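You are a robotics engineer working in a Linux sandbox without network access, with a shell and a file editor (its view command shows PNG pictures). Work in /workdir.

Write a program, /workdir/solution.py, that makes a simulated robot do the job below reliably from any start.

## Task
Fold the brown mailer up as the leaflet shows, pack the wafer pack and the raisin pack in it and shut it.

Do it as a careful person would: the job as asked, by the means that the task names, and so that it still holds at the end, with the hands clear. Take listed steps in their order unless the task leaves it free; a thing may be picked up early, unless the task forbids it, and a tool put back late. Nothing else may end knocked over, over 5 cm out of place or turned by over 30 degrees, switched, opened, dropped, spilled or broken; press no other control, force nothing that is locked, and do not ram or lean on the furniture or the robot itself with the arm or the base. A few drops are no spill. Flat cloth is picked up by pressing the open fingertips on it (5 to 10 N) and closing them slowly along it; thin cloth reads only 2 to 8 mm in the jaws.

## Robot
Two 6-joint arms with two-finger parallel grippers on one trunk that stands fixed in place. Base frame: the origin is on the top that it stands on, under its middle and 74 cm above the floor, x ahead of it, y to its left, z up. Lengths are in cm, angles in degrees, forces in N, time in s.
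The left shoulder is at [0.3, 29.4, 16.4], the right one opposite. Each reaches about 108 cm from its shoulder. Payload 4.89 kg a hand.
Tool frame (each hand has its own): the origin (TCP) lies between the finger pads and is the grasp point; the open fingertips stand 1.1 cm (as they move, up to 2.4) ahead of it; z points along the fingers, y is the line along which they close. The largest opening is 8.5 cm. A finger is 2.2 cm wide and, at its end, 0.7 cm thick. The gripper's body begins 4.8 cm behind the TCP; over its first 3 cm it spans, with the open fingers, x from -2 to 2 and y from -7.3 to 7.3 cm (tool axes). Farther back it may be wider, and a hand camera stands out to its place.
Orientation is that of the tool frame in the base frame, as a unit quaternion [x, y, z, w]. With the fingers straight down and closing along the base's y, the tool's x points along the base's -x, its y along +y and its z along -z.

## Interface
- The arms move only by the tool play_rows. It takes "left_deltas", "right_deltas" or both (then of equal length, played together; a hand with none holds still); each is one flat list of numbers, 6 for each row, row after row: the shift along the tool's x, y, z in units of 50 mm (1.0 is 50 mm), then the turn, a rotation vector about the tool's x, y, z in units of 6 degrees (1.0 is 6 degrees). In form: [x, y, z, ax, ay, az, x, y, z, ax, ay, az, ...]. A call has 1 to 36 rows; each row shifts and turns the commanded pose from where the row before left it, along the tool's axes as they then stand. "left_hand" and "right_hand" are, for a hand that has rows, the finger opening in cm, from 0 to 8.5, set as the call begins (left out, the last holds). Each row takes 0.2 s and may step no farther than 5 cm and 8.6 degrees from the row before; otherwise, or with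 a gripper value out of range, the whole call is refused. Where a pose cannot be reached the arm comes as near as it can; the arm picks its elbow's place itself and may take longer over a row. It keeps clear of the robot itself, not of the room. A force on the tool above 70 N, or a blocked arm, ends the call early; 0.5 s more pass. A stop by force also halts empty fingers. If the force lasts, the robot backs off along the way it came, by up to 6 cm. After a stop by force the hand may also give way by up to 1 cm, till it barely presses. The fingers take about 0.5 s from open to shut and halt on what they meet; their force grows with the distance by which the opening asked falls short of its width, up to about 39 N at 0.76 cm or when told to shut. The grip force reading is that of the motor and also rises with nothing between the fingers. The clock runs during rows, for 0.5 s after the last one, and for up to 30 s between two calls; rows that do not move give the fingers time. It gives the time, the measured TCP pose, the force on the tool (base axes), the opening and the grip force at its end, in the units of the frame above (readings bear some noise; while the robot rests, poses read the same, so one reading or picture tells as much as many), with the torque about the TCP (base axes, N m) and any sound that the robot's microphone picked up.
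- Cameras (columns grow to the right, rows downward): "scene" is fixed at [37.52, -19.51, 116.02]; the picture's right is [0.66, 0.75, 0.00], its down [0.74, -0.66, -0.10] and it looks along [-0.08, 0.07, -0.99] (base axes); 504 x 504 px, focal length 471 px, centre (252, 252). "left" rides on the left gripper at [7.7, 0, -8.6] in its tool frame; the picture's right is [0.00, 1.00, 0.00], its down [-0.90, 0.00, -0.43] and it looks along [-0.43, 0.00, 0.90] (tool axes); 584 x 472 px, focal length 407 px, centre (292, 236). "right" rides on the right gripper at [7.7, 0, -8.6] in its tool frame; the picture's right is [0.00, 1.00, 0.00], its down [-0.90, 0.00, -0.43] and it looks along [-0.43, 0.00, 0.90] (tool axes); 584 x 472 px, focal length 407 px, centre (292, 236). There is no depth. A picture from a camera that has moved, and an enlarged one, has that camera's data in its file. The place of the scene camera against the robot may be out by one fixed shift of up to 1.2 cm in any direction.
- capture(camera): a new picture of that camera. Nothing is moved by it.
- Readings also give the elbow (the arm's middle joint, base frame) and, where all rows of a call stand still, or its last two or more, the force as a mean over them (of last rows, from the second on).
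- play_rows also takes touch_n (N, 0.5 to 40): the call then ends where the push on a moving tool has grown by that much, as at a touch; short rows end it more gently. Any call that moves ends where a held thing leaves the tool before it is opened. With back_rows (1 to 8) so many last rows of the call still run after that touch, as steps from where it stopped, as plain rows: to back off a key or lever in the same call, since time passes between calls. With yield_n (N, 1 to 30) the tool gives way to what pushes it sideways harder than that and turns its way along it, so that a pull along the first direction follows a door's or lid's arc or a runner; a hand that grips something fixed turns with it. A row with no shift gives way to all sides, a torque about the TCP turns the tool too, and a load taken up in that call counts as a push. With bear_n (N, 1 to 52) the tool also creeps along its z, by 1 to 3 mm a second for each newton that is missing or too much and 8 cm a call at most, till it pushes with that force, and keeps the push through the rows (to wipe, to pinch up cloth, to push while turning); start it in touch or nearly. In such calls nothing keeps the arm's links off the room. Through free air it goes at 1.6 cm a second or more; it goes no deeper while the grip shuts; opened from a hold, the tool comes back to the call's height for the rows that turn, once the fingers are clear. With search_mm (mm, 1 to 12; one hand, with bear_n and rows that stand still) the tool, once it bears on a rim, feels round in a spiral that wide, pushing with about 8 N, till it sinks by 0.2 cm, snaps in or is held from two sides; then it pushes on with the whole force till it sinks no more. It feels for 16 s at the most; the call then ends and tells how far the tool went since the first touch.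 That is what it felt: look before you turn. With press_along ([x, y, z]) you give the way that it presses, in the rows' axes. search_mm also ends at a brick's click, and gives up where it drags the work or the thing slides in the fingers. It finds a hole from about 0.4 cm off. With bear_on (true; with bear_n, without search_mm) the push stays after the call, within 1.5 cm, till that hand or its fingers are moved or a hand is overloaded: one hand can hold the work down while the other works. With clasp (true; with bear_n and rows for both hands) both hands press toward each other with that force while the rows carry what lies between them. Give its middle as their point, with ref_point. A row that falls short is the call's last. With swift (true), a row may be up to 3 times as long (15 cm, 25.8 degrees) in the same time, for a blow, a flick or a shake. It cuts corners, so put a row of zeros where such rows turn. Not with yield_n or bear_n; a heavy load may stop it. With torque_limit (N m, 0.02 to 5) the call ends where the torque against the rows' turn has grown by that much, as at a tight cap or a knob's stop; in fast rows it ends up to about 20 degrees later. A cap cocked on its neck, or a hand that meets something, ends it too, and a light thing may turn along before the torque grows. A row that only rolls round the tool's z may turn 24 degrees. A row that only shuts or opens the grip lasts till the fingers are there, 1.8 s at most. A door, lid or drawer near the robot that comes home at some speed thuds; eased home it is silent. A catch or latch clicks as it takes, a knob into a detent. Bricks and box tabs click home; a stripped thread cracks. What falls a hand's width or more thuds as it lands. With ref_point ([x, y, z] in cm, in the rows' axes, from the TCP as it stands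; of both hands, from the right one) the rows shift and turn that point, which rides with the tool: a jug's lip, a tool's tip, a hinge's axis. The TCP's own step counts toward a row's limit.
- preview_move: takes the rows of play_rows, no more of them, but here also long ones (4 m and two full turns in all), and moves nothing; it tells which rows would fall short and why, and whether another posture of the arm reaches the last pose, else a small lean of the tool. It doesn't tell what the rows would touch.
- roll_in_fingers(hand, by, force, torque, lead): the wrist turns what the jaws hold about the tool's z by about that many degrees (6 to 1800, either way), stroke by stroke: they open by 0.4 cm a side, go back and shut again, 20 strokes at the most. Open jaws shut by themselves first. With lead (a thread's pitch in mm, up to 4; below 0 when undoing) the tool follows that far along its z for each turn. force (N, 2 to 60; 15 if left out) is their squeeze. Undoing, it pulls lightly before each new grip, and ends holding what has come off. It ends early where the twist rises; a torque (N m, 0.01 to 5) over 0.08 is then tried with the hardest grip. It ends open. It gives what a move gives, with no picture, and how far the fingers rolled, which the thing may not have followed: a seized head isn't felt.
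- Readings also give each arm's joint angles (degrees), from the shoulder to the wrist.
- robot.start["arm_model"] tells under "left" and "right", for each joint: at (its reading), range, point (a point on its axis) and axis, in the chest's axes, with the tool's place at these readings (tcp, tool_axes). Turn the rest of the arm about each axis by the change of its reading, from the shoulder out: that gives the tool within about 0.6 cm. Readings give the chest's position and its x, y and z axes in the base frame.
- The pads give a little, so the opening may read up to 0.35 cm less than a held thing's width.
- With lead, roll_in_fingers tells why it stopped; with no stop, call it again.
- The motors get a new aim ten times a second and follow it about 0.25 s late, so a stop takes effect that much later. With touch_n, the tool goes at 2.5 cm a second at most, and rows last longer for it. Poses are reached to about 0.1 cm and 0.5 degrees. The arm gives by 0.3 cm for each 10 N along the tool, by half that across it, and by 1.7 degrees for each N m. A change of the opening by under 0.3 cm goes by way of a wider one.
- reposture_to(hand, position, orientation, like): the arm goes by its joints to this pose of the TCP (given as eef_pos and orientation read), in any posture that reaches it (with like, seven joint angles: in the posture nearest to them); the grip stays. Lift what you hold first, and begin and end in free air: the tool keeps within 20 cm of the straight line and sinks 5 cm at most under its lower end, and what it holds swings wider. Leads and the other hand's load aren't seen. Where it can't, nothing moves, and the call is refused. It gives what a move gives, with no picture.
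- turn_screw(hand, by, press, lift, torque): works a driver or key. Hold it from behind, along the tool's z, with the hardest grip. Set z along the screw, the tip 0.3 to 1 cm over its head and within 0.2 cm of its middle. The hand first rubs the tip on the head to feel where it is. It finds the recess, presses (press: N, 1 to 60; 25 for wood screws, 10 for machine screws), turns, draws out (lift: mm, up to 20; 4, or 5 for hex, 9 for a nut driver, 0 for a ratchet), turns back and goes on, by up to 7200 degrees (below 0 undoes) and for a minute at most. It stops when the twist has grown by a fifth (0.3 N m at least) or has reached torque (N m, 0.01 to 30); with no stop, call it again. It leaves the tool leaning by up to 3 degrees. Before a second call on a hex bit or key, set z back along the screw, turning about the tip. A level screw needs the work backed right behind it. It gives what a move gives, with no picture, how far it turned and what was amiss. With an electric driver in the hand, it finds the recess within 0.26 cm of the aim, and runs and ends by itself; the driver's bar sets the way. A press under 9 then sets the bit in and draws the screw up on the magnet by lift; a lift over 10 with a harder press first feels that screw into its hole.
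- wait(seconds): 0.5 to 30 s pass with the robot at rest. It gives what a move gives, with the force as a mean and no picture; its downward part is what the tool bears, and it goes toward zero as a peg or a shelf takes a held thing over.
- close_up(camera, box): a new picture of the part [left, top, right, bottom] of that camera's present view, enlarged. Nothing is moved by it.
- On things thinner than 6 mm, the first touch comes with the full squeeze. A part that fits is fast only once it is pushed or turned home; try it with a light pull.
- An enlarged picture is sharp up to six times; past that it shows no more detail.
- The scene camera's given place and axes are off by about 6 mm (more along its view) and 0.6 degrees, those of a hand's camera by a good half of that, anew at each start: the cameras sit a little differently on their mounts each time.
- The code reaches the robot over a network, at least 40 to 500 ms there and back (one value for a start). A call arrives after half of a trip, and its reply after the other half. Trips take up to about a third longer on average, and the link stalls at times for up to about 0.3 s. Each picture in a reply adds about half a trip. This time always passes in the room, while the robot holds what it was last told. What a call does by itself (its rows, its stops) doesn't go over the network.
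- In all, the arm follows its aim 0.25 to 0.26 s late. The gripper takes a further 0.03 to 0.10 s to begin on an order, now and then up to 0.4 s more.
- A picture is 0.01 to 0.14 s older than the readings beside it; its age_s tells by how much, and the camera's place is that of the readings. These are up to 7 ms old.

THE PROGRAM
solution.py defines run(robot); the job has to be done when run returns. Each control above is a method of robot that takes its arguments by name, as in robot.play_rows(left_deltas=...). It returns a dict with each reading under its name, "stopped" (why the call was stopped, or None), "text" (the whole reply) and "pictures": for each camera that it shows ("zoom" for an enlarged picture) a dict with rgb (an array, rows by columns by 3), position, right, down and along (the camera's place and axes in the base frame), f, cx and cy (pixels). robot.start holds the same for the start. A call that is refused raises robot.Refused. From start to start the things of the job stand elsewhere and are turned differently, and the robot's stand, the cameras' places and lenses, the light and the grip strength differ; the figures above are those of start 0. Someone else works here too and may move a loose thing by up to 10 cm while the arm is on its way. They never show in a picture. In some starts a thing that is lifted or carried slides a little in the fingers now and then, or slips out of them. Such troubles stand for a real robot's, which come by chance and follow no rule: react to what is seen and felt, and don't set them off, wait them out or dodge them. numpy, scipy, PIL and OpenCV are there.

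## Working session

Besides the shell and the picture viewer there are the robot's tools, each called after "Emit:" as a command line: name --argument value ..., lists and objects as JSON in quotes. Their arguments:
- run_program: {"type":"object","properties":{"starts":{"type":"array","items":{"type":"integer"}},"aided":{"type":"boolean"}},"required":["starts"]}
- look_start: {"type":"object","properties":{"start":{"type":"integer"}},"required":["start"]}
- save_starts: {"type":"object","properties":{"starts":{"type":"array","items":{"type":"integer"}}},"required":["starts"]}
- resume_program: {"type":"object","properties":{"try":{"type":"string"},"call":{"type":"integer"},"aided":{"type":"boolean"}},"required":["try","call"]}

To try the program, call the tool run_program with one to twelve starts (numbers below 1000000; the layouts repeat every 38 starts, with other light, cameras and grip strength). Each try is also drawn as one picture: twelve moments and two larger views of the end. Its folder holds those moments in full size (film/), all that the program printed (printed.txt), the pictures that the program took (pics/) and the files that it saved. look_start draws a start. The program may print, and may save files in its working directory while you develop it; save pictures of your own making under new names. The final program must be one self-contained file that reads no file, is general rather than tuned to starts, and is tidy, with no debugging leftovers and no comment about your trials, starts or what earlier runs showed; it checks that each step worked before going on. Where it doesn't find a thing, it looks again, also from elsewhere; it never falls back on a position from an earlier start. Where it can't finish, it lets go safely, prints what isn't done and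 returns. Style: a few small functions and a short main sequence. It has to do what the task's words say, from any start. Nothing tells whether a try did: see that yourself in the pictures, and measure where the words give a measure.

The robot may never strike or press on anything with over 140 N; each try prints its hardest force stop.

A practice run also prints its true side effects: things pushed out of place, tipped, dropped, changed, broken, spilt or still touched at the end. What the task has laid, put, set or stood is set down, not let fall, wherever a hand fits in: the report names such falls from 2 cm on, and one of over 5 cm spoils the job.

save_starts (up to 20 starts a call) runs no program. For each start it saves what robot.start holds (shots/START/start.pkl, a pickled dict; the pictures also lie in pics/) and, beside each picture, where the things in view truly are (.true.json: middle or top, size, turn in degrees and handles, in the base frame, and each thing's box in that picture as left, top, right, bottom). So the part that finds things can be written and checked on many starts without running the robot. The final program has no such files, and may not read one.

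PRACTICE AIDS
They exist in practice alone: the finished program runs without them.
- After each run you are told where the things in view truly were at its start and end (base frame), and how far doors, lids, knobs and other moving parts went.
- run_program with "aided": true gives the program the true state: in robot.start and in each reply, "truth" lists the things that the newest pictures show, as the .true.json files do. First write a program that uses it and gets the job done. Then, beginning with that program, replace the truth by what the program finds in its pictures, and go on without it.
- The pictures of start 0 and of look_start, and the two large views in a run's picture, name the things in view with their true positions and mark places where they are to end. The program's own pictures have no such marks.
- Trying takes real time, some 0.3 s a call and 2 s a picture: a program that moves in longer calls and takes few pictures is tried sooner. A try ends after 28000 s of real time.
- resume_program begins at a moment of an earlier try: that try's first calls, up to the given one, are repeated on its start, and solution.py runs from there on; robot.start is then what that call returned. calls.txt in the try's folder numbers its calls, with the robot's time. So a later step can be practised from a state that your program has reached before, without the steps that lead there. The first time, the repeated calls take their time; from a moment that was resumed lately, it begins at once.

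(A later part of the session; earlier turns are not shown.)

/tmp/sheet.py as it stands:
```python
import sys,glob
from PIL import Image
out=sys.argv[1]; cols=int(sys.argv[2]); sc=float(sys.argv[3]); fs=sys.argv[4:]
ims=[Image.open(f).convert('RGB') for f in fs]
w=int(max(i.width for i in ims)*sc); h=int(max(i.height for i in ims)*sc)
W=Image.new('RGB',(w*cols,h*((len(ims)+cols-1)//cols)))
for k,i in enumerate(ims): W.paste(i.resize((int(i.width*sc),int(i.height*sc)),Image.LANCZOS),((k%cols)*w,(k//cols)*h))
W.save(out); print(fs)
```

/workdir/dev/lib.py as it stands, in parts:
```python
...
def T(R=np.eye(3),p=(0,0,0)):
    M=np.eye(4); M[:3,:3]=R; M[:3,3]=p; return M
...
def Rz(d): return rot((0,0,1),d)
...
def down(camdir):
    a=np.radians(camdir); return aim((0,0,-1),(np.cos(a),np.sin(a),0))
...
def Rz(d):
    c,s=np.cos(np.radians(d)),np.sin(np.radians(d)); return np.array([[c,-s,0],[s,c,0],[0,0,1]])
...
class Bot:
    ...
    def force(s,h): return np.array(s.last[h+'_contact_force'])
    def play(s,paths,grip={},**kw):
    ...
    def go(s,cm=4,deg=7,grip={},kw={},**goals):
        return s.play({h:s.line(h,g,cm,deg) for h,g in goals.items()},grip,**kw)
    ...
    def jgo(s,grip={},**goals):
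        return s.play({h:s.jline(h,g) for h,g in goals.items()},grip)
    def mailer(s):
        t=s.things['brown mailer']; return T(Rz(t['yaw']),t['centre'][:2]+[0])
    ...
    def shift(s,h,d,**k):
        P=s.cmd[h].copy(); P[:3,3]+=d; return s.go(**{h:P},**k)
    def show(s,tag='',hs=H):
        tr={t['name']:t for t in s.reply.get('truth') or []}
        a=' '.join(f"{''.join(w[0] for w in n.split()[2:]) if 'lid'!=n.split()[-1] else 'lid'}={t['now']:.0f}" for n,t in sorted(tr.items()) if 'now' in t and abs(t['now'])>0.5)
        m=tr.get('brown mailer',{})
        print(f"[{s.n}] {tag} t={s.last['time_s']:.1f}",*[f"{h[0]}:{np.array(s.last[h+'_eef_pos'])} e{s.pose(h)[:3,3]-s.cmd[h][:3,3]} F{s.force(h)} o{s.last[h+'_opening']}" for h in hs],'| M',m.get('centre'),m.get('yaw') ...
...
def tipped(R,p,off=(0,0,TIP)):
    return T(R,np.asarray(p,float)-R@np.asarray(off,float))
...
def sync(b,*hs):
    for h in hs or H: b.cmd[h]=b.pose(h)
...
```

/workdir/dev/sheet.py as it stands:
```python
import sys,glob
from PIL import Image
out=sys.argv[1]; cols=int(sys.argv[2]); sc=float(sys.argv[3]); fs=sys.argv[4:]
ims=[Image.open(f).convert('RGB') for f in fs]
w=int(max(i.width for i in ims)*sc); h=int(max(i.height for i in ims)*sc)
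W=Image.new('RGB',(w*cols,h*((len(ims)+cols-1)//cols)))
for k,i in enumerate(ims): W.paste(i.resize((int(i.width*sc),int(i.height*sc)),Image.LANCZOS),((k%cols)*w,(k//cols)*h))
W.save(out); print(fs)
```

View /tmp/a1.png

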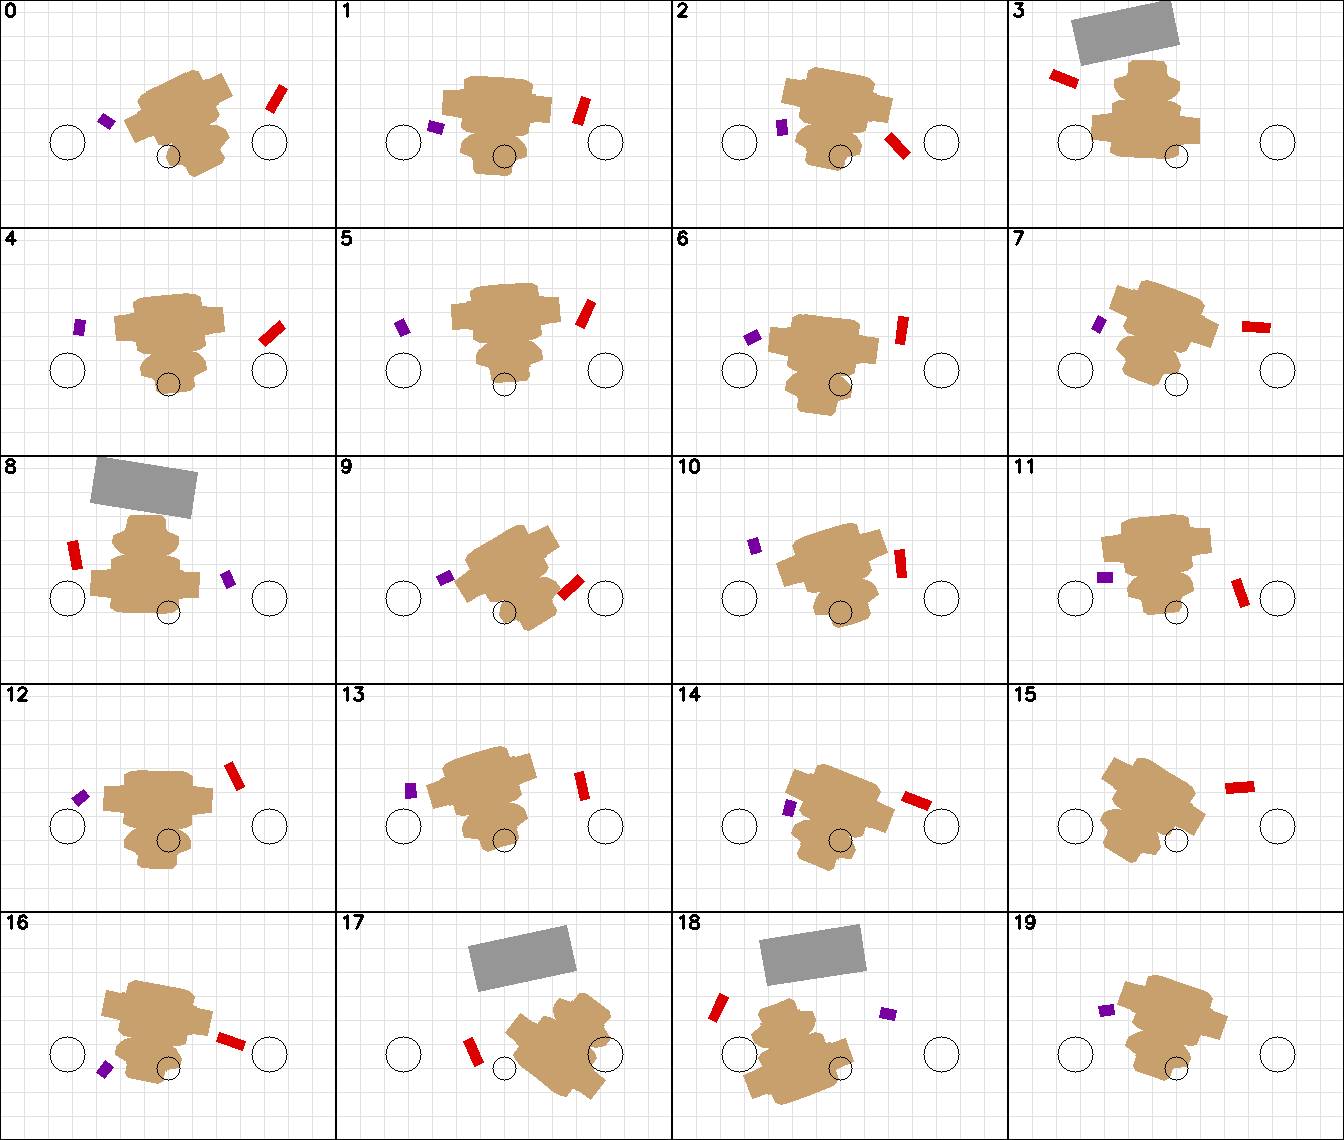

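View /tmp/a2.png

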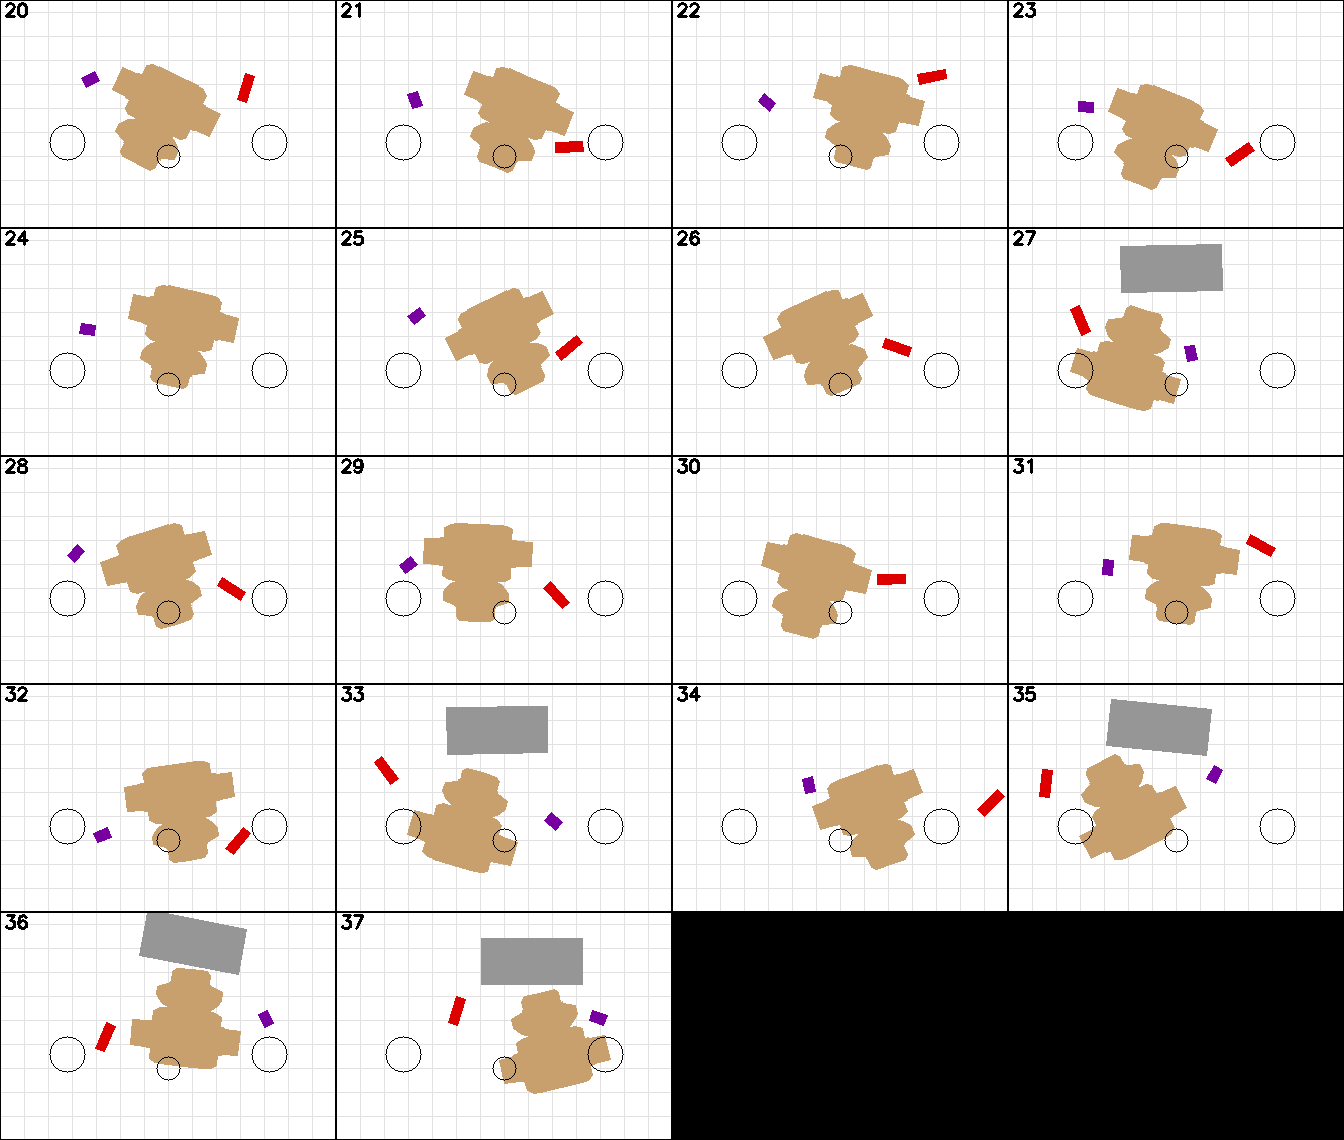

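```bash
cd /workdir; ls runs/*/pics | grep -v json | head -150 | tr '\n' ' '; ls /tmp/*.png; python dev/sheet.py /tmp/a.png 2 0.9 runs/004_start18/pics/00[1-4]_zoom.png
```

```text
runs/002_start1/pics: 000_left.png 000_right.png 000_scene.png  runs/004_start18/pics: 000_left.png 000_right.png 000_scene.png 001_zoom.png 002_zoom.png 003_zoom.png 004_zoom.png  runs/005_start1/pics: 000_left.png 000_right.png 000_scene.png  runs/006_start1/pics: 000_left.png 000_right.png 000_scene.png 002_left.png 005_left.png 007_left.png 010_left.png 012_left.png 015_left.png  runs/008_start1/pics: 034_left.png 035_right.png 036_scene.png  runs/009_start1/pics: 000_left.png 000_right.png 000_scene.png 015_left.png 016_right.png 017_scene.png  runs/010_start1/pics: 016_left.png 017_right.png 018_scene.png  runs/011_start1/pics: 019_left.png 020_right.png 021_scene.png  runs/012_start1/pics: 019_zoom.png 031_zoom.png  runs/013_start1/pics: 018_scene.png  runs/014_start1/pics: 063_scene.png  runs/015_start1/pics: 000_left.png 000_right.png 000_scene.png  runs/016_start1/pics: 000_left.png 000_right.png 000_scene.png  runs/020_start1/pics: 000_left.png 000_right.png 000_scene.png 007_scene.png  runs/021_start1/pics: 000_left.png 000_right.png 000_scene.png  runs/022_start1/pics: 000_left.png 000_right.png 000_scene.png  runs/023_start1/pics: 000_left.png 000_right.png 000_scene.png 015_scene.png  runs/024_start33/pics: 000_left.png 000_right.png 000_scene.png 022_scene.png  runs/025_start1/pics: 000_left.png 000_right.png 000_scene.png /tmp/a.png
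/tmp/a1.png
/tmp/a2.png
/tmp/b.png
/tmp/m0.png
/tmp/m12.png
/tmp/m24.png
/tmp/m36.png
['runs/004_start18/pics/001_zoom.png', 'runs/004_start18/pics/002_zoom.png', 'runs/004_start18/pics/003_zoom.png', 'runs/004_start18/pics/004_zoom.png']
```

View /tmp/a.png

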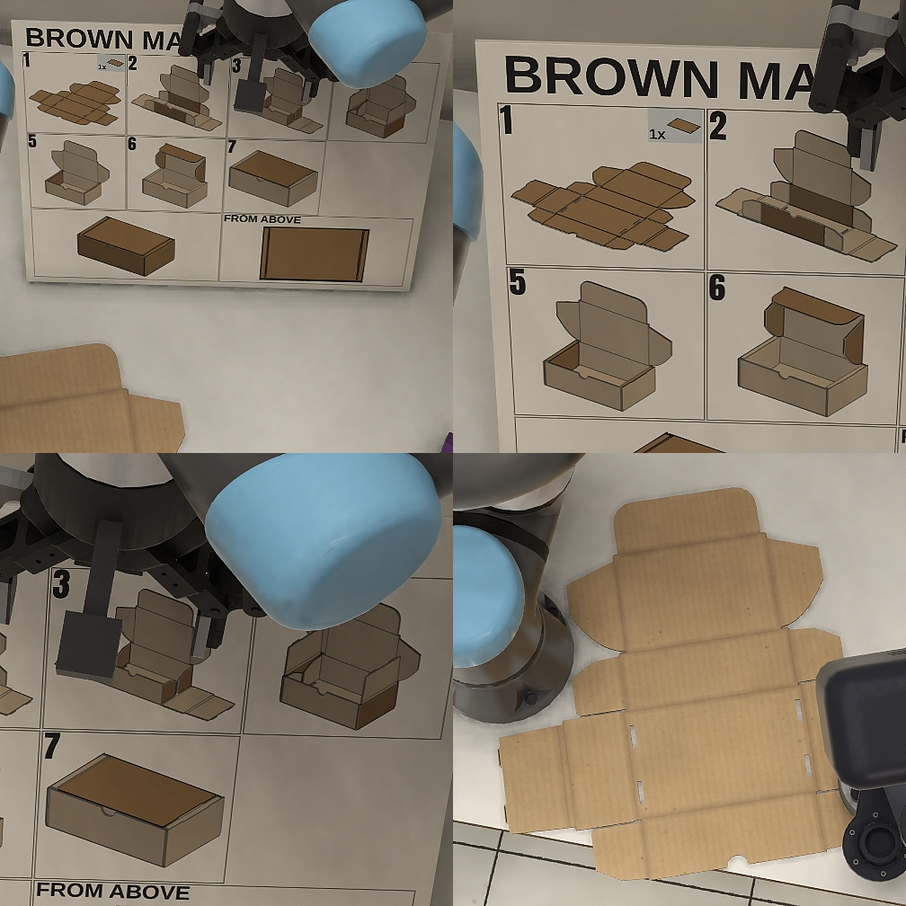

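```bash
cd /workdir; tail -5 runs/027_start1/calls.txt; tail -8 runs/027_start1/printed.txt; cat > solution.py <<'E'
import sys; sys.path.insert(0,'/workdir/dev')
from lib import *
def run(robot):
    b=Bot(robot); M=b.mailer(); b.show('start'); sync(b)
    b.shift('right',(0,0,8)); b.shift('left',(0,0,12))
    b.jgo(left=T(down(90),(40,40,25)))
    G=lambda M,z:M@tipped(down(0),(6,-5.8,z))
    b.jgo(right=G(M,10),grip={'right':4}); b.go(right=G(M,3)); b.play({'right':[b.cmd['right']]*3},grip={'right':0}); b.show('gripped')
    for x,y,a in ((21,12,90),(10,12,90),(5,12,90),(2,12,90),(0,12,90),(-2,12,90),(-4,12,90)):
        b.go(right=G(T(Rz(a),(x,y,0)),3.1),cm=1.5); b.show(f'{x},{y}',['right'])
    robot.capture(camera='scene')
E
```

```text
30 59.5 s play_rows
31 60.9 s play_rows
32 62.3 s play_rows
33 63.7 s play_rows
34 64.7 s play_rows
130 now=129.4 Mx=0.107 P=1.4 corner in flap [ 0.01 -5.99 -0.01] [20.9  3.3] [-4.1 -5.2 39.2]
120 now=119.7 Mx=0.027 P=-0.5 corner in flap [-0.06 -6.06 -0.02] [20.9  3.3] [-5.1 -6.5 39.3]
110 now=110.1 Mx=0.085 P=-0.6 corner in flap [-0.06 -6.04  0.03] [20.9  3.3] [-4.8 -5.4 39. ]
100 now=100.0 Mx=0.014 P=-0.5 corner in flap [-0.09 -6.    0.02] [20.9  3.3] [-3.6 -5.4 39. ]
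90 now=89.4 Mx=-0.001 P=-0.1 corner in flap [-0.06 -5.97  0.01] [20.9  3.3] [-3.6 -5.6 38.6]
80 now=79.3 Mx=0.046 P=-0.4 corner in flap [-0.08 -5.95 -0.05] [20.9  3.3] [-4.4 -5.3 38.6]
70 now=78.4 Mx=-0.005 P=0.3 corner in flap [ 0.   -5.83 -0.92] [20.9  3.3] [-4.1 -5.1 39. ]
[29]  t=64.7 l:[30.08  6.6  13.07] e[-0.14  0.09 -0.08] F[0.  0.  0.4] o0.0 r:[13.55  1.3   1.53] e[-0.04  0.06  0.01] F[-4.1 -6.  38.7] o8.59 | M [20.9, 3.3, 0.2] 86.0 0 fw=78 lfe=-7 rfe=-7
```

Emit:
resume_program --try "runs/027_start1" --call 34 --aided true

```text
start 1: the program ran to its end; ended at 86 s after 14 calls; force stops 0; side effects: mailer front is still touched; picture: runs/029_start1/film.png
truly, at the start (base frame, cm): brown mailer middle [21.0, 3.2, 0.2], turned 86.0 degrees; wafer pack middle [19.1, -32.2, 0.9], turned 162.0 degrees; brown mailer inside top [20.6, 3.2, 0.3], turned 86.0 degrees; raisin pack middle [12.1, 28.7, 0.9], turned 75.0 degrees; brown mailer left front ear middle [28.7, -9.0, 0.2], turned to -0.0 degrees (shut 90.0, open 0.0)
truly, at the end (base frame, cm): brown mailer middle [14.6, 11.8, 0.2], turned 90.0 degrees; wafer pack middle [19.1, -32.2, 0.9], turned 162.0 degrees; brown mailer right front ear middle [20.7, 23.2, 3.3], turned to -7.4 degrees (shut 90.0, open 0.0); brown mailer front wall middle [20.3, 11.8, 3.4], turned to 89.4 degrees (shut 90.0, open 0.0); brown mailer right outer wall middle [14.7, 24.3, 0.2], turned to -0.0 degrees (shut 90.0, open 0.0); brown mailer right wall top middle [14.8, 27.8, 0.2], turned to -0.0 degrees (shut 90.0, open 0.0); brown mailer right inner wall middle [14.8, 31.2, 0.2], turned to -0.0 degrees (shut 90.0, open 0.0); brown mailer right back ear middle [6.1, 23.4, 0.2], turned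 to 0.4 degrees (shut 90.0, open 0.0); brown mailer back wall middle [5.8, 11.9, 0.2], turned to 0.4 degrees (shut 90.0, open 0.0); brown mailer left front ear middle [20.5, 0.3, 3.3], turned to -7.4 degrees (shut 90.0, open 0.0); brown mailer left outer wall middle [14.5, -0.7, 0.2], turned to 0.1 degrees (shut 90.0, open 0.0); brown mailer left back ear middle [5.9, 0.4, 0.2], turned to 0.2 degrees (shut 90.0, open 0.0); brown mailer right lid wing middle [-2.8, 22.5, 0.2], turned to 0.2 degrees (shut 90.0, open 0.0); brown mailer lid middle [-2.8, 11.9, 0.2], turned to 0.1 degrees (shut 90.0, open 0.0); brown mailer left inner wall middle [14.5, -7.6, 0.2], turned to -0.0 degrees (shut 90.0, open 0.0); brown mailer tuck flap middle [-11.1, 12.0, 0.2], turned to -0.0 degrees (shut 90.0, open 0.0)
truly, parts that move: brown mailer left front ear turns from 90 (shut) to 0 (open) degrees: -0 at the start, -7.4 to -0 on the way, -7.4 at the end; brown mailer back wall turns from 90 (shut) to 0 (open) degrees: -0 at the start, -0 to 0.4 on the way, 0.4 at the end; brown mailer left back ear turns from 90 (shut) to 0 (open) degrees: 0.2 at the start, 0.2 to 0.2 on the way, 0.2 at the end; brown mailer lid turns from 90 (shut) to 0 (open) degrees: 0.1 at the start, 0.1 to 0.1 on the way, 0.1 at the end; brown mailer front wall turns from 90 (shut) to 0 (open) degrees: 78.4 at the start, 78.4 to 89.7 on the way, 89.4 at the end; brown mailer left outer wall turns from 90 (shut) to 0 (open) degrees: 0 at the start, 0 to 0.1 on the way, 0.1 at the end; brown mailer right front ear turns from 90 (shut) to 0 (open) degrees: -7.4 at the start, -7.4 to -7.4 on the way, -7.4 at the end; brown mailer left lid wing turns from 90 (shut) to 0 (open) degrees: 0.3 at the start, 0.3 to 0.3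 on the way, 0.3 at the end
[0] start t=64.7 l:[30.1   6.59 13.07] e[0. 0. 0.] F[-0.8 -0.5  0.4] o0.0 r:[13.56  1.32  1.53] e[0. 0. 0.] F[-3.7 -6.4 39.9] o8.57 | M [20.9, 3.3, 0.2] 86.0 0 fw=78 lfe=-7 rfe=-7
[6] gripped t=78.6 l:[40.16 40.15 25.02] e[0.16 0.15 0.02] F[ 0.5  0.1 -0.1] o0.0 r:[27.27  8.79  3.94] e[ 0.17 -0.09 -1.44] F[ 0.  -0.6 -0.2] o0.3 | M [21.1, 3.2, 0.2] 85.0 0 fw=90 lfe=-7 rfe=-7
[7] 21,12 t=80.5 r:[27.08 17.88  3.94] e[ 0.28 -0.12 -1.54] F[ 0.1 -1.   0.6] o0.3 | M [21.3, 11.9, 0.2] 89.0 0 fw=90 lfe=-7 rfe=-7
   ! right hand out of reach, approached as far as the arm can: row 6 (row 6: the arm would meet the other arm; short by 1.4 cm and 0.0 degrees)
[8] 10,12 t=82.3 r:[20.31 17.8   4.06] e[0. 0. 0.] F[-0.5 -0.4 -0.7] o0.3 | M [14.6, 11.8, 0.2] 90.0 0 fw=90 lfe=-7 rfe=-7
   ! right hand out of reach, approached as far as the arm can: row 1 (row 1: the arm would meet the other arm; short by 1.3 cm and 0.0 degrees)
[9] 5,12 t=83.1 r:[20.32 17.81  4.06] e[0. 0. 0.] F[-0.6 -0.1 -0.6] o0.3 | M [14.6, 11.8, 0.2] 90.0 0 fw=90 lfe=-7 rfe=-7
   ! right hand out of reach, approached as far as the arm can: row 1 (row 1: the arm would meet the other arm; short by 1.4 cm and 0.0 degrees)
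[10] 2,12 t=83.9 r:[20.32 17.81  4.06] e[0. 0. 0.] F[-1.3  0.  -0.1] o0.3 | M [14.6, 11.8, 0.2] 90.0 0 fw=90 lfe=-7 rfe=-7
   ! right hand out of reach, approached as far as the arm can: row 1 (row 1: the arm would meet the other arm; short by 1.4 cm and 0.0 degrees)
[11] 0,12 t=84.7 r:[20.32 17.81  4.07] e[0. 0. 0.] F[-0.5  0.4 -0.2] o0.3 | M [14.6, 11.8, 0.2] 90.0 0 fw=89 lfe=-7 rfe=-7
   ! right hand out of reach, approached as far as the arm can: row 1 (row 1: the arm would meet the other arm; short by 1.4 cm and 0.0 degrees)
[12] -2,12 t=85.5 r:[20.32 17.81  4.07] e[0. 0. 0.] F[-0.2 -1.4 -0.6] o0.3 | M [14.6, 11.8, 0.2] 90.0 0 fw=89 lfe=-7 rfe=-7
   ! right hand out of reach, approached as far as the arm can: row 1 (row 1: the arm would meet the other arm; short by 1.4 cm and 0.0 degrees)
[13] -4,12 t=86.3 r:[20.32 17.81  4.07] e[0. 0. 0.] F[-1.2  0.2 -0.2] o0.3 | M [14.6, 11.8, 0.2] 90.0 0 fw=89 lfe=-7 rfe=-7
```

```bash
cd /workdir; cat > solution.py <<'E'
import sys; sys.path.insert(0,'/workdir/dev')
from lib import *
def run(robot):
    b=Bot(robot); M=b.mailer(); b.show('start'); sync(b)
    b.shift('right',(0,0,10)); b.shift('left',(0,0,12)); sync(b)
    b.jgo(left=T(down(90),(40,40,25)))
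    G=lambda M,z:M@tipped(down(180),(-4,-5.8,z))
    b.jgo(right=G(M,10),grip={'right':4}); b.go(right=G(M,3)); b.play({'right':[b.cmd['right']]*3},grip={'right':0}); b.show('gripped')
    for x,y,a in ((21,-8,90),(10,-8,90),(5,-8,90),(2,-8,90),(0,-8,90),(-2,-8,90),(-4,-8,90),(-6,-8,90)):
        b.go(right=G(T(Rz(a),(x,y,0)),3.1),cm=1.5); b.show(f'{x},{y}',['right'])
    robot.capture(camera='scene')
E
```

```text
(no output)
```

Emit:
resume_program --try "runs/027_start1" --call 34 --aided true

```text
start 1: the program ran to its end; ended at 85 s after 15 calls; force stops 0; side effects: none; picture: runs/030_start1/film.png
truly, at the start (base frame, cm): brown mailer middle [21.0, 3.2, 0.2], turned 86.0 degrees; wafer pack middle [19.1, -32.2, 0.9], turned 162.0 degrees; brown mailer inside top [20.6, 3.2, 0.3], turned 86.0 degrees; raisin pack middle [12.1, 28.7, 0.9], turned 75.0 degrees; brown mailer left front ear middle [28.7, -9.0, 0.2], turned to -0.0 degrees (shut 90.0, open 0.0)
truly, at the end (base frame, cm): brown mailer middle [7.6, -8.2, 0.2], turned 90.0 degrees; wafer pack middle [19.1, -33.8, 0.9], turned 173.0 degrees; brown mailer inside top [7.2, -8.2, 0.3], turned 90.0 degrees; raisin pack middle [12.1, 28.7, 0.9], turned 75.0 degrees; brown mailer back wall middle [-1.2, -8.2, 0.2], turned to -0.2 degrees (shut 90.0, open 0.0); brown mailer left back ear middle [-1.1, -19.7, 0.2], turned to 0.5 degrees (shut 90.0, open 0.0); brown mailer lid middle [-9.8, -8.2, 0.2], turned to 0.1 degrees (shut 90.0, open 0.0); brown mailer left outer wall middle [7.6, -20.7, 0.2], turned to 0.0 degrees (shut 90.0, open 0.0); brown mailer left lid wing middle [-9.9, -18.7, 0.2], turned to 0.4 degrees (shut 90.0, open 0.0); brown mailer front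 wall middle [13.7, -8.2, 3.2], turned to 81.4 degrees (shut 90.0, open 0.0); brown mailer left wall top middle [7.6, -24.2, 0.2], turned to 0.1 degrees (shut 90.0, open 0.0); brown mailer left front ear middle [13.9, -19.7, 3.1], turned to -5.1 degrees (shut 90.0, open 0.0); brown mailer right back ear middle [-1.0, 3.3, 0.2], turned to 0.1 degrees (shut 90.0, open 0.0); brown mailer left inner wall middle [7.6, -27.6, 0.2], turned to 0.0 degrees (shut 90.0, open 0.0); brown mailer right lid wing middle [-9.9, 2.4, 0.2], turned to 0.2 degrees (shut 90.0, open 0.0); brown mailer right outer wall middle [7.6, 4.3, 0.2], turned to 0.0 degrees (shut 90.0, open 0.0)
truly, parts that move: brown mailer left front ear turns from 90 (shut) to 0 (open) degrees: -0 at the start, -20.6 to -0 on the way, -5.1 at the end; brown mailer back wall turns from 90 (shut) to 0 (open) degrees: -0 at the start, -0.2 to 12.6 on the way, -0.2 at the end; brown mailer left back ear turns from 90 (shut) to 0 (open) degrees: 0.2 at the start, 0.2 to 0.5 on the way, 0.5 at the end; brown mailer lid turns from 90 (shut) to 0 (open) degrees: 0.1 at the start, 0 to 0.1 on the way, 0.1 at the end; brown mailer front wall turns from 90 (shut) to 0 (open) degrees: 78.4 at the start, 78.4 to 147.9 on the way, 81.4 at the end; brown mailer left outer wall turns from 90 (shut) to 0 (open) degrees: 0 at the start, 0 to 2.2 on the way, 0 at the end; brown mailer right front ear turns from 90 (shut) to 0 (open) degrees: -7.4 at the start, -20.6 to -5.1 on the way, -5.1 at the end; brown mailer left lid wing turns from 90 (shut) to 0 (open) degrees: 0.3 at the start, 0.3 to 0.4 on the way, 0.4 at the end
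[0] start t=64.7 l:[30.1   6.59 13.07] e[0. 0. 0.] F[-0.8 -0.5  0.4] o0.0 r:[13.56  1.32  1.53] e[0. 0. 0.] F[-3.7 -6.4 39.9] o8.57 | M [20.9, 3.3, 0.2] 86.0 0 fw=78 lfe=-7 rfe=-7
[6] gripped t=74.1 l:[40.02 40.   25.07] e[0.02 0.   0.07] F[ 1.2  0.1 -0.6] o0.0 r:[26.39 -1.1   5.46] e[-0.02 -0.01  0.08] F[-0.6  0.6  0.2] o0.29 | M [21.0, 3.1, 0.2] 86.0 0 fw=90 lfe=-7 rfe=-7
[7] 21,-8 t=76.3 r:[ 26.77 -12.17   5.48] e[-0.03 -0.17  0.  ] F[-0.6 -0.6 -0.2] o0.29 | M [21.1, -8.3, 0.2] 90.0 0 fw=90 lfe=-7 rfe=-7
[8] 10,-8 t=78.5 r:[ 15.71 -12.06   5.53] e[-0.09 -0.06  0.05] F[0.1 0.8 0.3] o0.29 | M [10.1, -8.2, 0.2] 90.0 0 fw=90 lfe=-7 rfe=-7
[9] 5,-8 t=79.9 r:[ 11.74 -12.03   5.78] e[ 0.94 -0.03  0.3 ] F[32.1 -1.9  0.3] o1.02 | M [7.6, -8.2, 0.4] 90.0 2 bw=2 fw=106 lfe=-7 rfe=-7
[10] 2,-8 t=81.1 r:[  8.59 -12.04   5.91] e[ 0.79 -0.04  0.43] F[29.2 -0.6  5.6] o1.6 | M [7.6, -8.2, 0.6] 90.0 5 bw=5 fw=142 lfe=-10 rfe=-10
[11] 0,-8 t=82.1 r:[  7.26 -11.97   6.76] e[1.46 0.03 1.28] F[50.7 -8.8 28. ] o0.92 | M [7.4, -8.2, 1.4] 90.0 12 bw=13 fw=148 lfe=-21 low=2 rfe=-21 row=2
   ! stopped in row 2 (right hand): the held thing left the tool; the commanded pose is now the measured one
[12] -2,-8 t=82.9 r:[  5.75 -12.11   5.53] e[0. 0. 0.] F[0.9 0.5 0.7] o0.0 | M [7.6, -8.2, 0.2] 90.0 0 fw=82 lfe=-5 rfe=-5
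[13] -4,-8 t=84.1 r:[  1.85 -11.99   5.55] e[0.05 0.01 0.07] F[-0.1  0.3  0.3] o0.0 | M [7.6, -8.2, 0.2] 90.0 0 fw=81 lfe=-5 rfe=-5
[14] -6,-8 t=85.1 r:[ -0.16 -12.04   5.54] e[ 0.04 -0.04  0.06] F[ 0.8 -0.1 -0.7] o0.0 | M [7.6, -8.2, 0.2] 90.0 0 fw=81 lfe=-5
```

View /workdir/runs/030_start1/film.png

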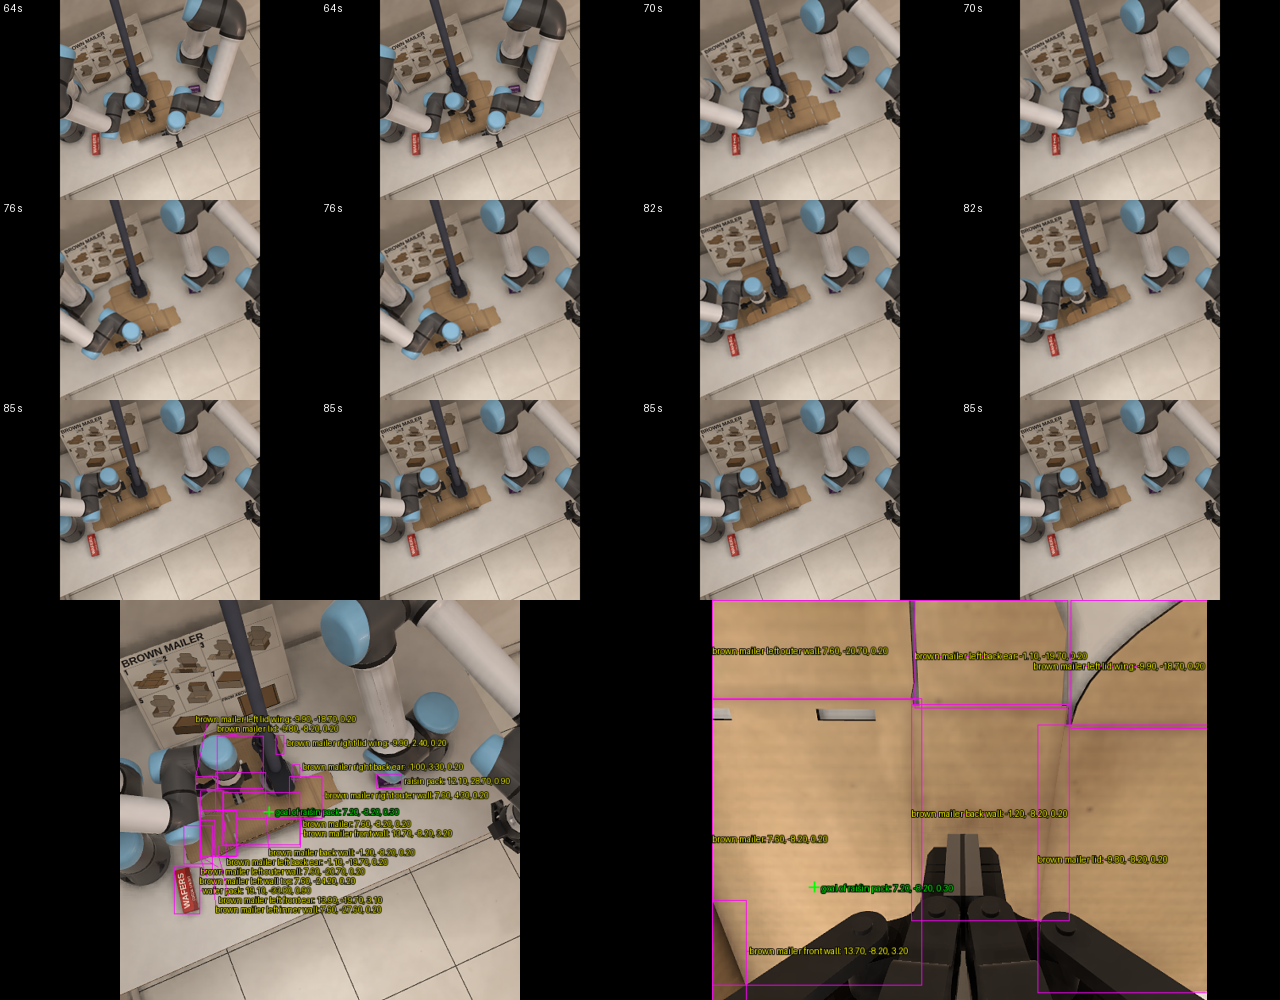

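```bash
cd /workdir; cat > solution.py <<'E'
import sys; sys.path.insert(0,'/workdir/dev')
from lib import *
def run(robot):
    b=Bot(robot); M=b.mailer(); b.show('start'); sync(b)
    b.shift('right',(0,0,10)); b.shift('left',(0,0,12)); sync(b)
    b.jgo(left=T(down(90),(40,40,25)))
    G=lambda M,z:M@tipped(down(0),(3,-5.8,z))
    b.jgo(right=G(M,10),grip={'right':4}); b.go(right=G(M,3)); b.play({'right':[b.cmd['right']]*3},grip={'right':0}); b.show('gripped')
    for x,y,a in ((24,0,60),(24,0,0),(24,5.65,0),(20,5.65,0),(19,5.65,0),(18,5.65,0),(17,5.65,0),(16,5.65,0),(15,5.65,0),(13,5.65,0)):
        b.go(right=G(T(Rz(a),(x,y,0)),3.1),cm=1.5); b.show(f'{x},{y}',['right'])
        if np.linalg.norm(b.force('right'))>10: break
    robot.capture(camera='scene')
E
```

```text
(no output)
```

Emit:
resume_program --try "runs/027_start1" --call 34 --aided true

```text
start 1: the program ran to its end; ended at 88 s after 17 calls; force stops 0; side effects: mailer front is still touched; picture: runs/031_start1/film.png
truly, at the start (base frame, cm): brown mailer middle [21.0, 3.2, 0.2], turned 86.0 degrees; wafer pack middle [19.1, -32.2, 0.9], turned 162.0 degrees; brown mailer inside top [20.6, 3.2, 0.3], turned 86.0 degrees; raisin pack middle [12.1, 28.7, 0.9], turned 75.0 degrees; brown mailer left front ear middle [28.7, -9.0, 0.2], turned to -0.0 degrees (shut 90.0, open 0.0)
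truly, at the end (base frame, cm): brown mailer middle [23.4, -0.5, 0.2], turned 46.0 degrees; wafer pack middle [19.1, -32.2, 0.9], turned 162.0 degrees; brown mailer inside top [23.1, -0.2, 0.4], turned 46.0 degrees; raisin pack middle [12.1, 28.7, 0.9], turned 75.0 degrees; brown mailer front wall middle [27.5, -4.5, 3.4], turned to 88.1 degrees (shut 90.0, open 0.0); brown mailer right front ear middle [35.7, 3.6, 3.2], turned to -7.4 degrees (shut 90.0, open 0.0); brown mailer right outer wall middle [32.0, 8.6, 0.2], turned to 0.1 degrees (shut 90.0, open 0.0); brown mailer left front ear middle [19.8, -13.0, 3.3], turned to -7.4 degrees (shut 90.0, open 0.0); brown mailer right wall top middle [34.4, 11.1, 0.2], turned to 0.0 degrees (shut 90.0, open 0.0); brown mailer back wall middle [17.0, 5.6, 0.2], turned to 0.3 degrees (shut 90.0, open 0.0); brown mailer right back ear middle [25.0, 13.8, 0.2], turned to 0.1 degrees (shut 90.0, open 0.0); brown mailer left outer wall middle [14.8, -9.6, 0.2], turned to 0.1 degrees (shut 90.0, open 0.0); brown mailer right inner wall middle [36.7, 13.6, 0.2], turned to 0.0 degrees (shut 90.0, open 0.0); brown mailer left back ear middle [9.2, -2.9, 0.2], turned to 0.2 degrees (shut 90.0, open 0.0); brown mailer left inner wall middle [10.0, -14.6, 0.3], turned to 0.0 degrees (shut 90.0, open 0.0); brown mailer lid middle [10.7, 11.5, 0.2], turned to 0.0 degrees (shut 90.0, open 0.0)
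truly, parts that move: brown mailer left front ear turns from 90 (shut) to 0 (open) degrees: -0 at the start, -7.4 to -0 on the way, -7.4 at the end; brown mailer back wall turns from 90 (shut) to 0 (open) degrees: -0 at the start, -0 to 0.3 on the way, 0.3 at the end; brown mailer left back ear turns from 90 (shut) to 0 (open) degrees: 0.2 at the start, 0.2 to 0.2 on the way, 0.2 at the end; brown mailer lid turns from 90 (shut) to 0 (open) degrees: 0.1 at the start, 0 to 0.1 on the way, 0 at the end; brown mailer front wall turns from 90 (shut) to 0 (open) degrees: 78.4 at the start, 78.4 to 89.8 on the way, 88.1 at the end; brown mailer left outer wall turns from 90 (shut) to 0 (open) degrees: 0 at the start, 0 to 0.1 on the way, 0.1 at the end; brown mailer right front ear turns from 90 (shut) to 0 (open) degrees: -7.4 at the start, -7.4 to -7.4 on the way, -7.4 at the end; brown mailer left lid wing turns from 90 (shut) to 0 (open) degrees: 0.3 at the start, 0.3 to 0.3 on the way, 0.3 at the end
t of reach, approached as far as the arm can: row 3 (row 3: joint 6 at its end (1 is at the shoulder); short by 0.7 cm and 7.0 degrees)
[8] 24,0 t=81.2 r:[29.8  -1.73  5.56] e[0. 0. 0.] F[-0.2  0.  -0.4] o0.29 | M [23.5, -0.2, 0.2] 47.0 0 fw=89 lfe=-7 rfe=-7
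   ! right hand out of reach, approached as far as the arm can: row 1 (row 1: joint 6 at its end (1 is at the shoulder); short by 0.5 cm and 7.0 degrees)
[9] 24,5.65 t=82.0 r:[29.84 -1.75  5.55] e[0. 0. 0.] F[-0.3  0.3 -1.1] o0.29 | M [23.5, -0.2, 0.2] 47.0 0 fw=89 lfe=-7 rfe=-7
   ! right hand out of reach, approached as far as the arm can: row 1 (row 1: joint 6 at its end (1 is at the shoulder); short by 1.1 cm and 7.0 degrees)
[10] 20,5.65 t=82.8 r:[29.87 -1.76  5.54] e[0. 0. 0.] F[-0.3 -0.4  0.4] o0.29 | M [23.5, -0.2, 0.2] 47.0 0 fw=89 lfe=-7 rfe=-7
   ! right hand out of reach, approached as far as the arm can: row 1 (row 1: joint 6 at its end (1 is at the shoulder); short by 1.1 cm and 7.0 degrees)
[11] 19,5.65 t=83.5 r:[29.85 -1.87  5.55] e[0. 0. 0.] F[ 0.2 -0.8 -0.4] o0.29 | M [23.5, -0.2, 0.2] 47.0 0 fw=89 lfe=-7 rfe=-7
   ! right hand out of reach, approached as far as the arm can: row 1 (row 1: joint 6 at its end (1 is at the shoulder); short by 1.3 cm and 7.0 degrees)
[12] 18,5.65 t=84.3 r:[29.85 -1.9   5.54] e[0. 0. 0.] F[ 0.1 -0.5  0.2] o0.29 | M [23.5, -0.3, 0.2] 47.0 0 fw=89 lfe=-7 rfe=-7
   ! right hand out of reach, approached as far as the arm can: row 1 (row 1: joint 6 at its end (1 is at the shoulder); short by 1.4 cm and 7.0 degrees)
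[13] 17,5.65 t=85.1 r:[29.83 -2.    5.55] e[0. 0. 0.] F[0.2 0.7 0.4] o0.29 | M [23.5, -0.4, 0.2] 47.0 0 fw=89 lfe=-7 rfe=-7
   ! right hand out of reach, approached as far as the arm can: row 1 (row 1: joint 6 at its end (1 is at the shoulder); short by 1.4 cm and 6.0 degrees)
[14] 16,5.65 t=85.9 r:[29.83 -2.    5.55] e[0. 0. 0.] F[ 1.1 -0.3 -0.1] o0.29 | M [23.5, -0.4, 0.2] 47.0 0 fw=89 lfe=-7 rfe=-7
   ! right hand out of reach, approached as far as the arm can: row 1 (row 1: joint 6 at its end (1 is at the shoulder); short by 1.5 cm and 6.0 degrees)
[15] 15,5.65 t=86.7 r:[29.78 -2.12  5.53] e[0. 0. 0.] F[0.4 0.2 0.8] o0.29 | M [23.4, -0.4, 0.2] 46.0 0 fw=88 lfe=-7 rfe=-7
   ! right hand out of reach, approached as far as the arm can: row 1 (row 1: joint 6 at its end (1 is at the shoulder); short by 1.4 cm and 5.0 degrees)
[16] 13,5.65 t=87.5 r:[29.75 -2.22  5.53] e[0. 0. 0.] F[ 0.3  0.4 -0.7] o0.29 | M [23.4, -0.5, 0.2] 46.0 0 fw=88 lfe=-7 rfe=-7
```

```bash
cd /workdir; sed -i 's/down(0),(3,/down(180),(3,/' solution.py
```

```text
(no output)
```

Emit:
resume_program --try "runs/027_start1" --call 34 --aided true

```text
start 1: the program ran to its end; ended at 86 s after 17 calls; force stops 0; side effects: mailer front is still touched; mailer left front ear is still touched; picture: runs/032_start1/film.png
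truly, at the start (base frame, cm): brown mailer middle [21.0, 3.2, 0.2], turned 86.0 degrees; wafer pack middle [19.1, -32.2, 0.9], turned 162.0 degrees; brown mailer inside top [20.6, 3.2, 0.3], turned 86.0 degrees; raisin pack middle [12.1, 28.7, 0.9], turned 75.0 degrees; brown mailer left front ear middle [28.7, -9.0, 0.2], turned to -0.0 degrees (shut 90.0, open 0.0)
truly, at the end (base frame, cm): brown mailer middle [13.9, 5.5, 0.4], turned 0.0 degrees; wafer pack middle [19.1, -32.2, 0.9], turned 162.0 degrees; brown mailer inside top [13.9, 5.9, 0.5], turned 0.0 degrees; brown mailer front wall middle [13.9, -0.2, 3.5], turned to 89.2 degrees (shut 90.0, open 0.0); brown mailer right front ear middle [25.3, -0.6, 3.6], turned to -7.4 degrees (shut 90.0, open 0.0); brown mailer right outer wall middle [26.4, 5.4, 0.6], turned to 0.4 degrees (shut 90.0, open 0.0); brown mailer left front ear middle [4.7, -2.7, 3.3], turned to -86.4 degrees (shut 90.0, open 0.0); brown mailer right wall top middle [29.9, 5.4, 0.6], turned to 0.0 degrees (shut 90.0, open 0.0); brown mailer back wall middle [14.0, 14.3, 0.3], turned to 0.3 degrees (shut 90.0, open 0.0); brown mailer right back ear middle [25.5, 14.1, 0.5], turned to 0.4 degrees (shut 90.0, open 0.0); brown mailer left outer wall middle [1.4, 5.5, 0.2], turned to 0.8 degrees (shut 90.0, open 0.0); brown mailer right inner wall middle [33.3, 5.4, 0.7], turned to 0.0 degrees (shut 90.0, open 0.0); brown mailer left wall top middle [-2.1, 5.5, 0.2], turned to 0.0 degrees (shut 90.0, open 0.0); brown mailer left back ear middle [2.5, 14.2, 0.2], turned to 0.9 degrees (shut 90.0, open 0.0); brown mailer left inner wall middle [-5.5, 5.5, 0.2], turned to 0.0 degrees (shut 90.0, open 0.0); brown mailer lid middle [14.0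, 22.9, 0.3], turned to 0.1 degrees (shut 90.0, open 0.0)
truly, parts that move: brown mailer left front ear turns from 90 (shut) to 0 (open) degrees: -0 at the start, -86.4 to -0 on the way, -86.4 at the end; brown mailer back wall turns from 90 (shut) to 0 (open) degrees: -0 at the start, -0 to 0.3 on the way, 0.3 at the end; brown mailer left back ear turns from 90 (shut) to 0 (open) degrees: 0.2 at the start, 0.2 to 0.9 on the way, 0.9 at the end; brown mailer lid turns from 90 (shut) to 0 (open) degrees: 0.1 at the start, 0.1 to 0.1 on the way, 0.1 at the end; brown mailer front wall turns from 90 (shut) to 0 (open) degrees: 78.4 at the start, 78.4 to 90.1 on the way, 89.2 at the end; brown mailer left outer wall turns from 90 (shut) to 0 (open) degrees: 0 at the start, 0 to 0.8 on the way, 0.8 at the end; brown mailer right front ear turns from 90 (shut) to 0 (open) degrees: -7.4 at the start, -7.4 to -7.4 on the way, -7.4 at the end; brown mailer left lid wing turns from 90 (shut) to 0 (open) degrees: 0.3 at the start, 0.3 to 0.3 on the way, 0.3 at the end
[0] start t=64.7 l:[30.1   6.59 13.07] e[0. 0. 0.] F[-0.8 -0.5  0.4] o0.0 r:[13.56  1.32  1.53] e[0. 0. 0.] F[-3.7 -6.4 39.9] o8.57 | M [20.9, 3.3, 0.2] 86.0 0 fw=78 lfe=-7 rfe=-7
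[6] gripped t=74.1 l:[40.   39.98 25.1 ] e[-0.   -0.02  0.1 ] F[-0.5  0.1 -0.5] o0.0 r:[26.89  5.92  5.52] e[-0.01  0.03  0.14] F[0.7 0.5 0.1] o0.28 | M [21.0, 3.2, 0.2] 86.0 0 fw=90 lfe=-7 rfe=-7
[7] 24,0 t=75.7 r:[30.45 -0.35  5.56] e[-0.07 -0.05  0.08] F[ 0.4 -0.8  1.5] o0.28 | M [24.0, -0.3, 0.2] 60.0 0 fw=90 lfe=-7 rfe=-7
[8] 24,0 t=78.3 r:[26.92 -5.87  5.58] e[-0.08 -0.07  0.1 ] F[ 0.4 -0.3 -0.1] o0.28 | M [23.7, -0.2, 0.2] 0.0 0 fw=90 lfe=-7 rfe=-7
[9] 24,5.65 t=79.7 r:[26.96 -0.18  5.53] e[-0.04 -0.03  0.05] F[-1.  -1.2  4.4] o0.28 | M [23.8, 5.5, 0.2] 0.0 0 fw=90 lfe=-7 rfe=-7
[10] 20,5.65 t=80.8 r:[22.88 -0.23  5.54] e[-0.12 -0.08  0.06] F[ 0.6 -0.3  1.8] o0.28 | M [19.7, 5.5, 0.2] 0.0 0 fw=90 lfe=-7 rfe=-7
[11] 19,5.65 t=81.6 r:[22.04 -0.32  5.56] e[ 0.04 -0.17  0.08] F[ 0.9 -1.6  0.5] o0.28 | M [18.8, 5.4, 0.2] 0.0 0 fw=90 lfe=-11 rfe=-7
[12] 18,5.65 t=82.5 r:[21.07 -0.26  5.55] e[ 0.07 -0.11  0.07] F[2.7 0.3 2.4] o0.28 | M [17.9, 5.4, 0.2] 0.0 0 fw=90 lfe=-28 rfe=-7
[13] 17,5.65 t=83.3 r:[20.06 -0.3   5.55] e[ 0.06 -0.15  0.07] F[1.7 0.  1.4] o0.28 | M [16.8, 5.4, 0.2] 0.0 0 fw=90 lfe=-38 rfe=-7
[14] 16,5.65 t=84.1 r:[18.96 -0.29  5.57] e[-0.04 -0.14  0.09] F[ 1.9 -0.7  0.2] o0.28 | M [15.8, 5.4, 0.2] 0.0 0 fw=90 lfe=-46 rfe=-7
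[15] 15,5.65 t=84.9 r:[18.02 -0.21  5.58] e[ 0.02 -0.06  0.1 ] F[ 1.1 -0.3  0.3] o0.28 | M [14.8, 5.5, 0.2] 0.0 0 fw=90 lfe=-59 rfe=-7
[16] 13,5.65 t=85.9 r:[17.01 -0.26  5.82] e[ 1.01 -0.11  0.34] F[34.9 -0.9  4. ] o0.28 | M [13.9, 5.4, 0.3] 0.0 1 fw=89 lbe=1 lfe=-86 low=1 rfe=-7
```

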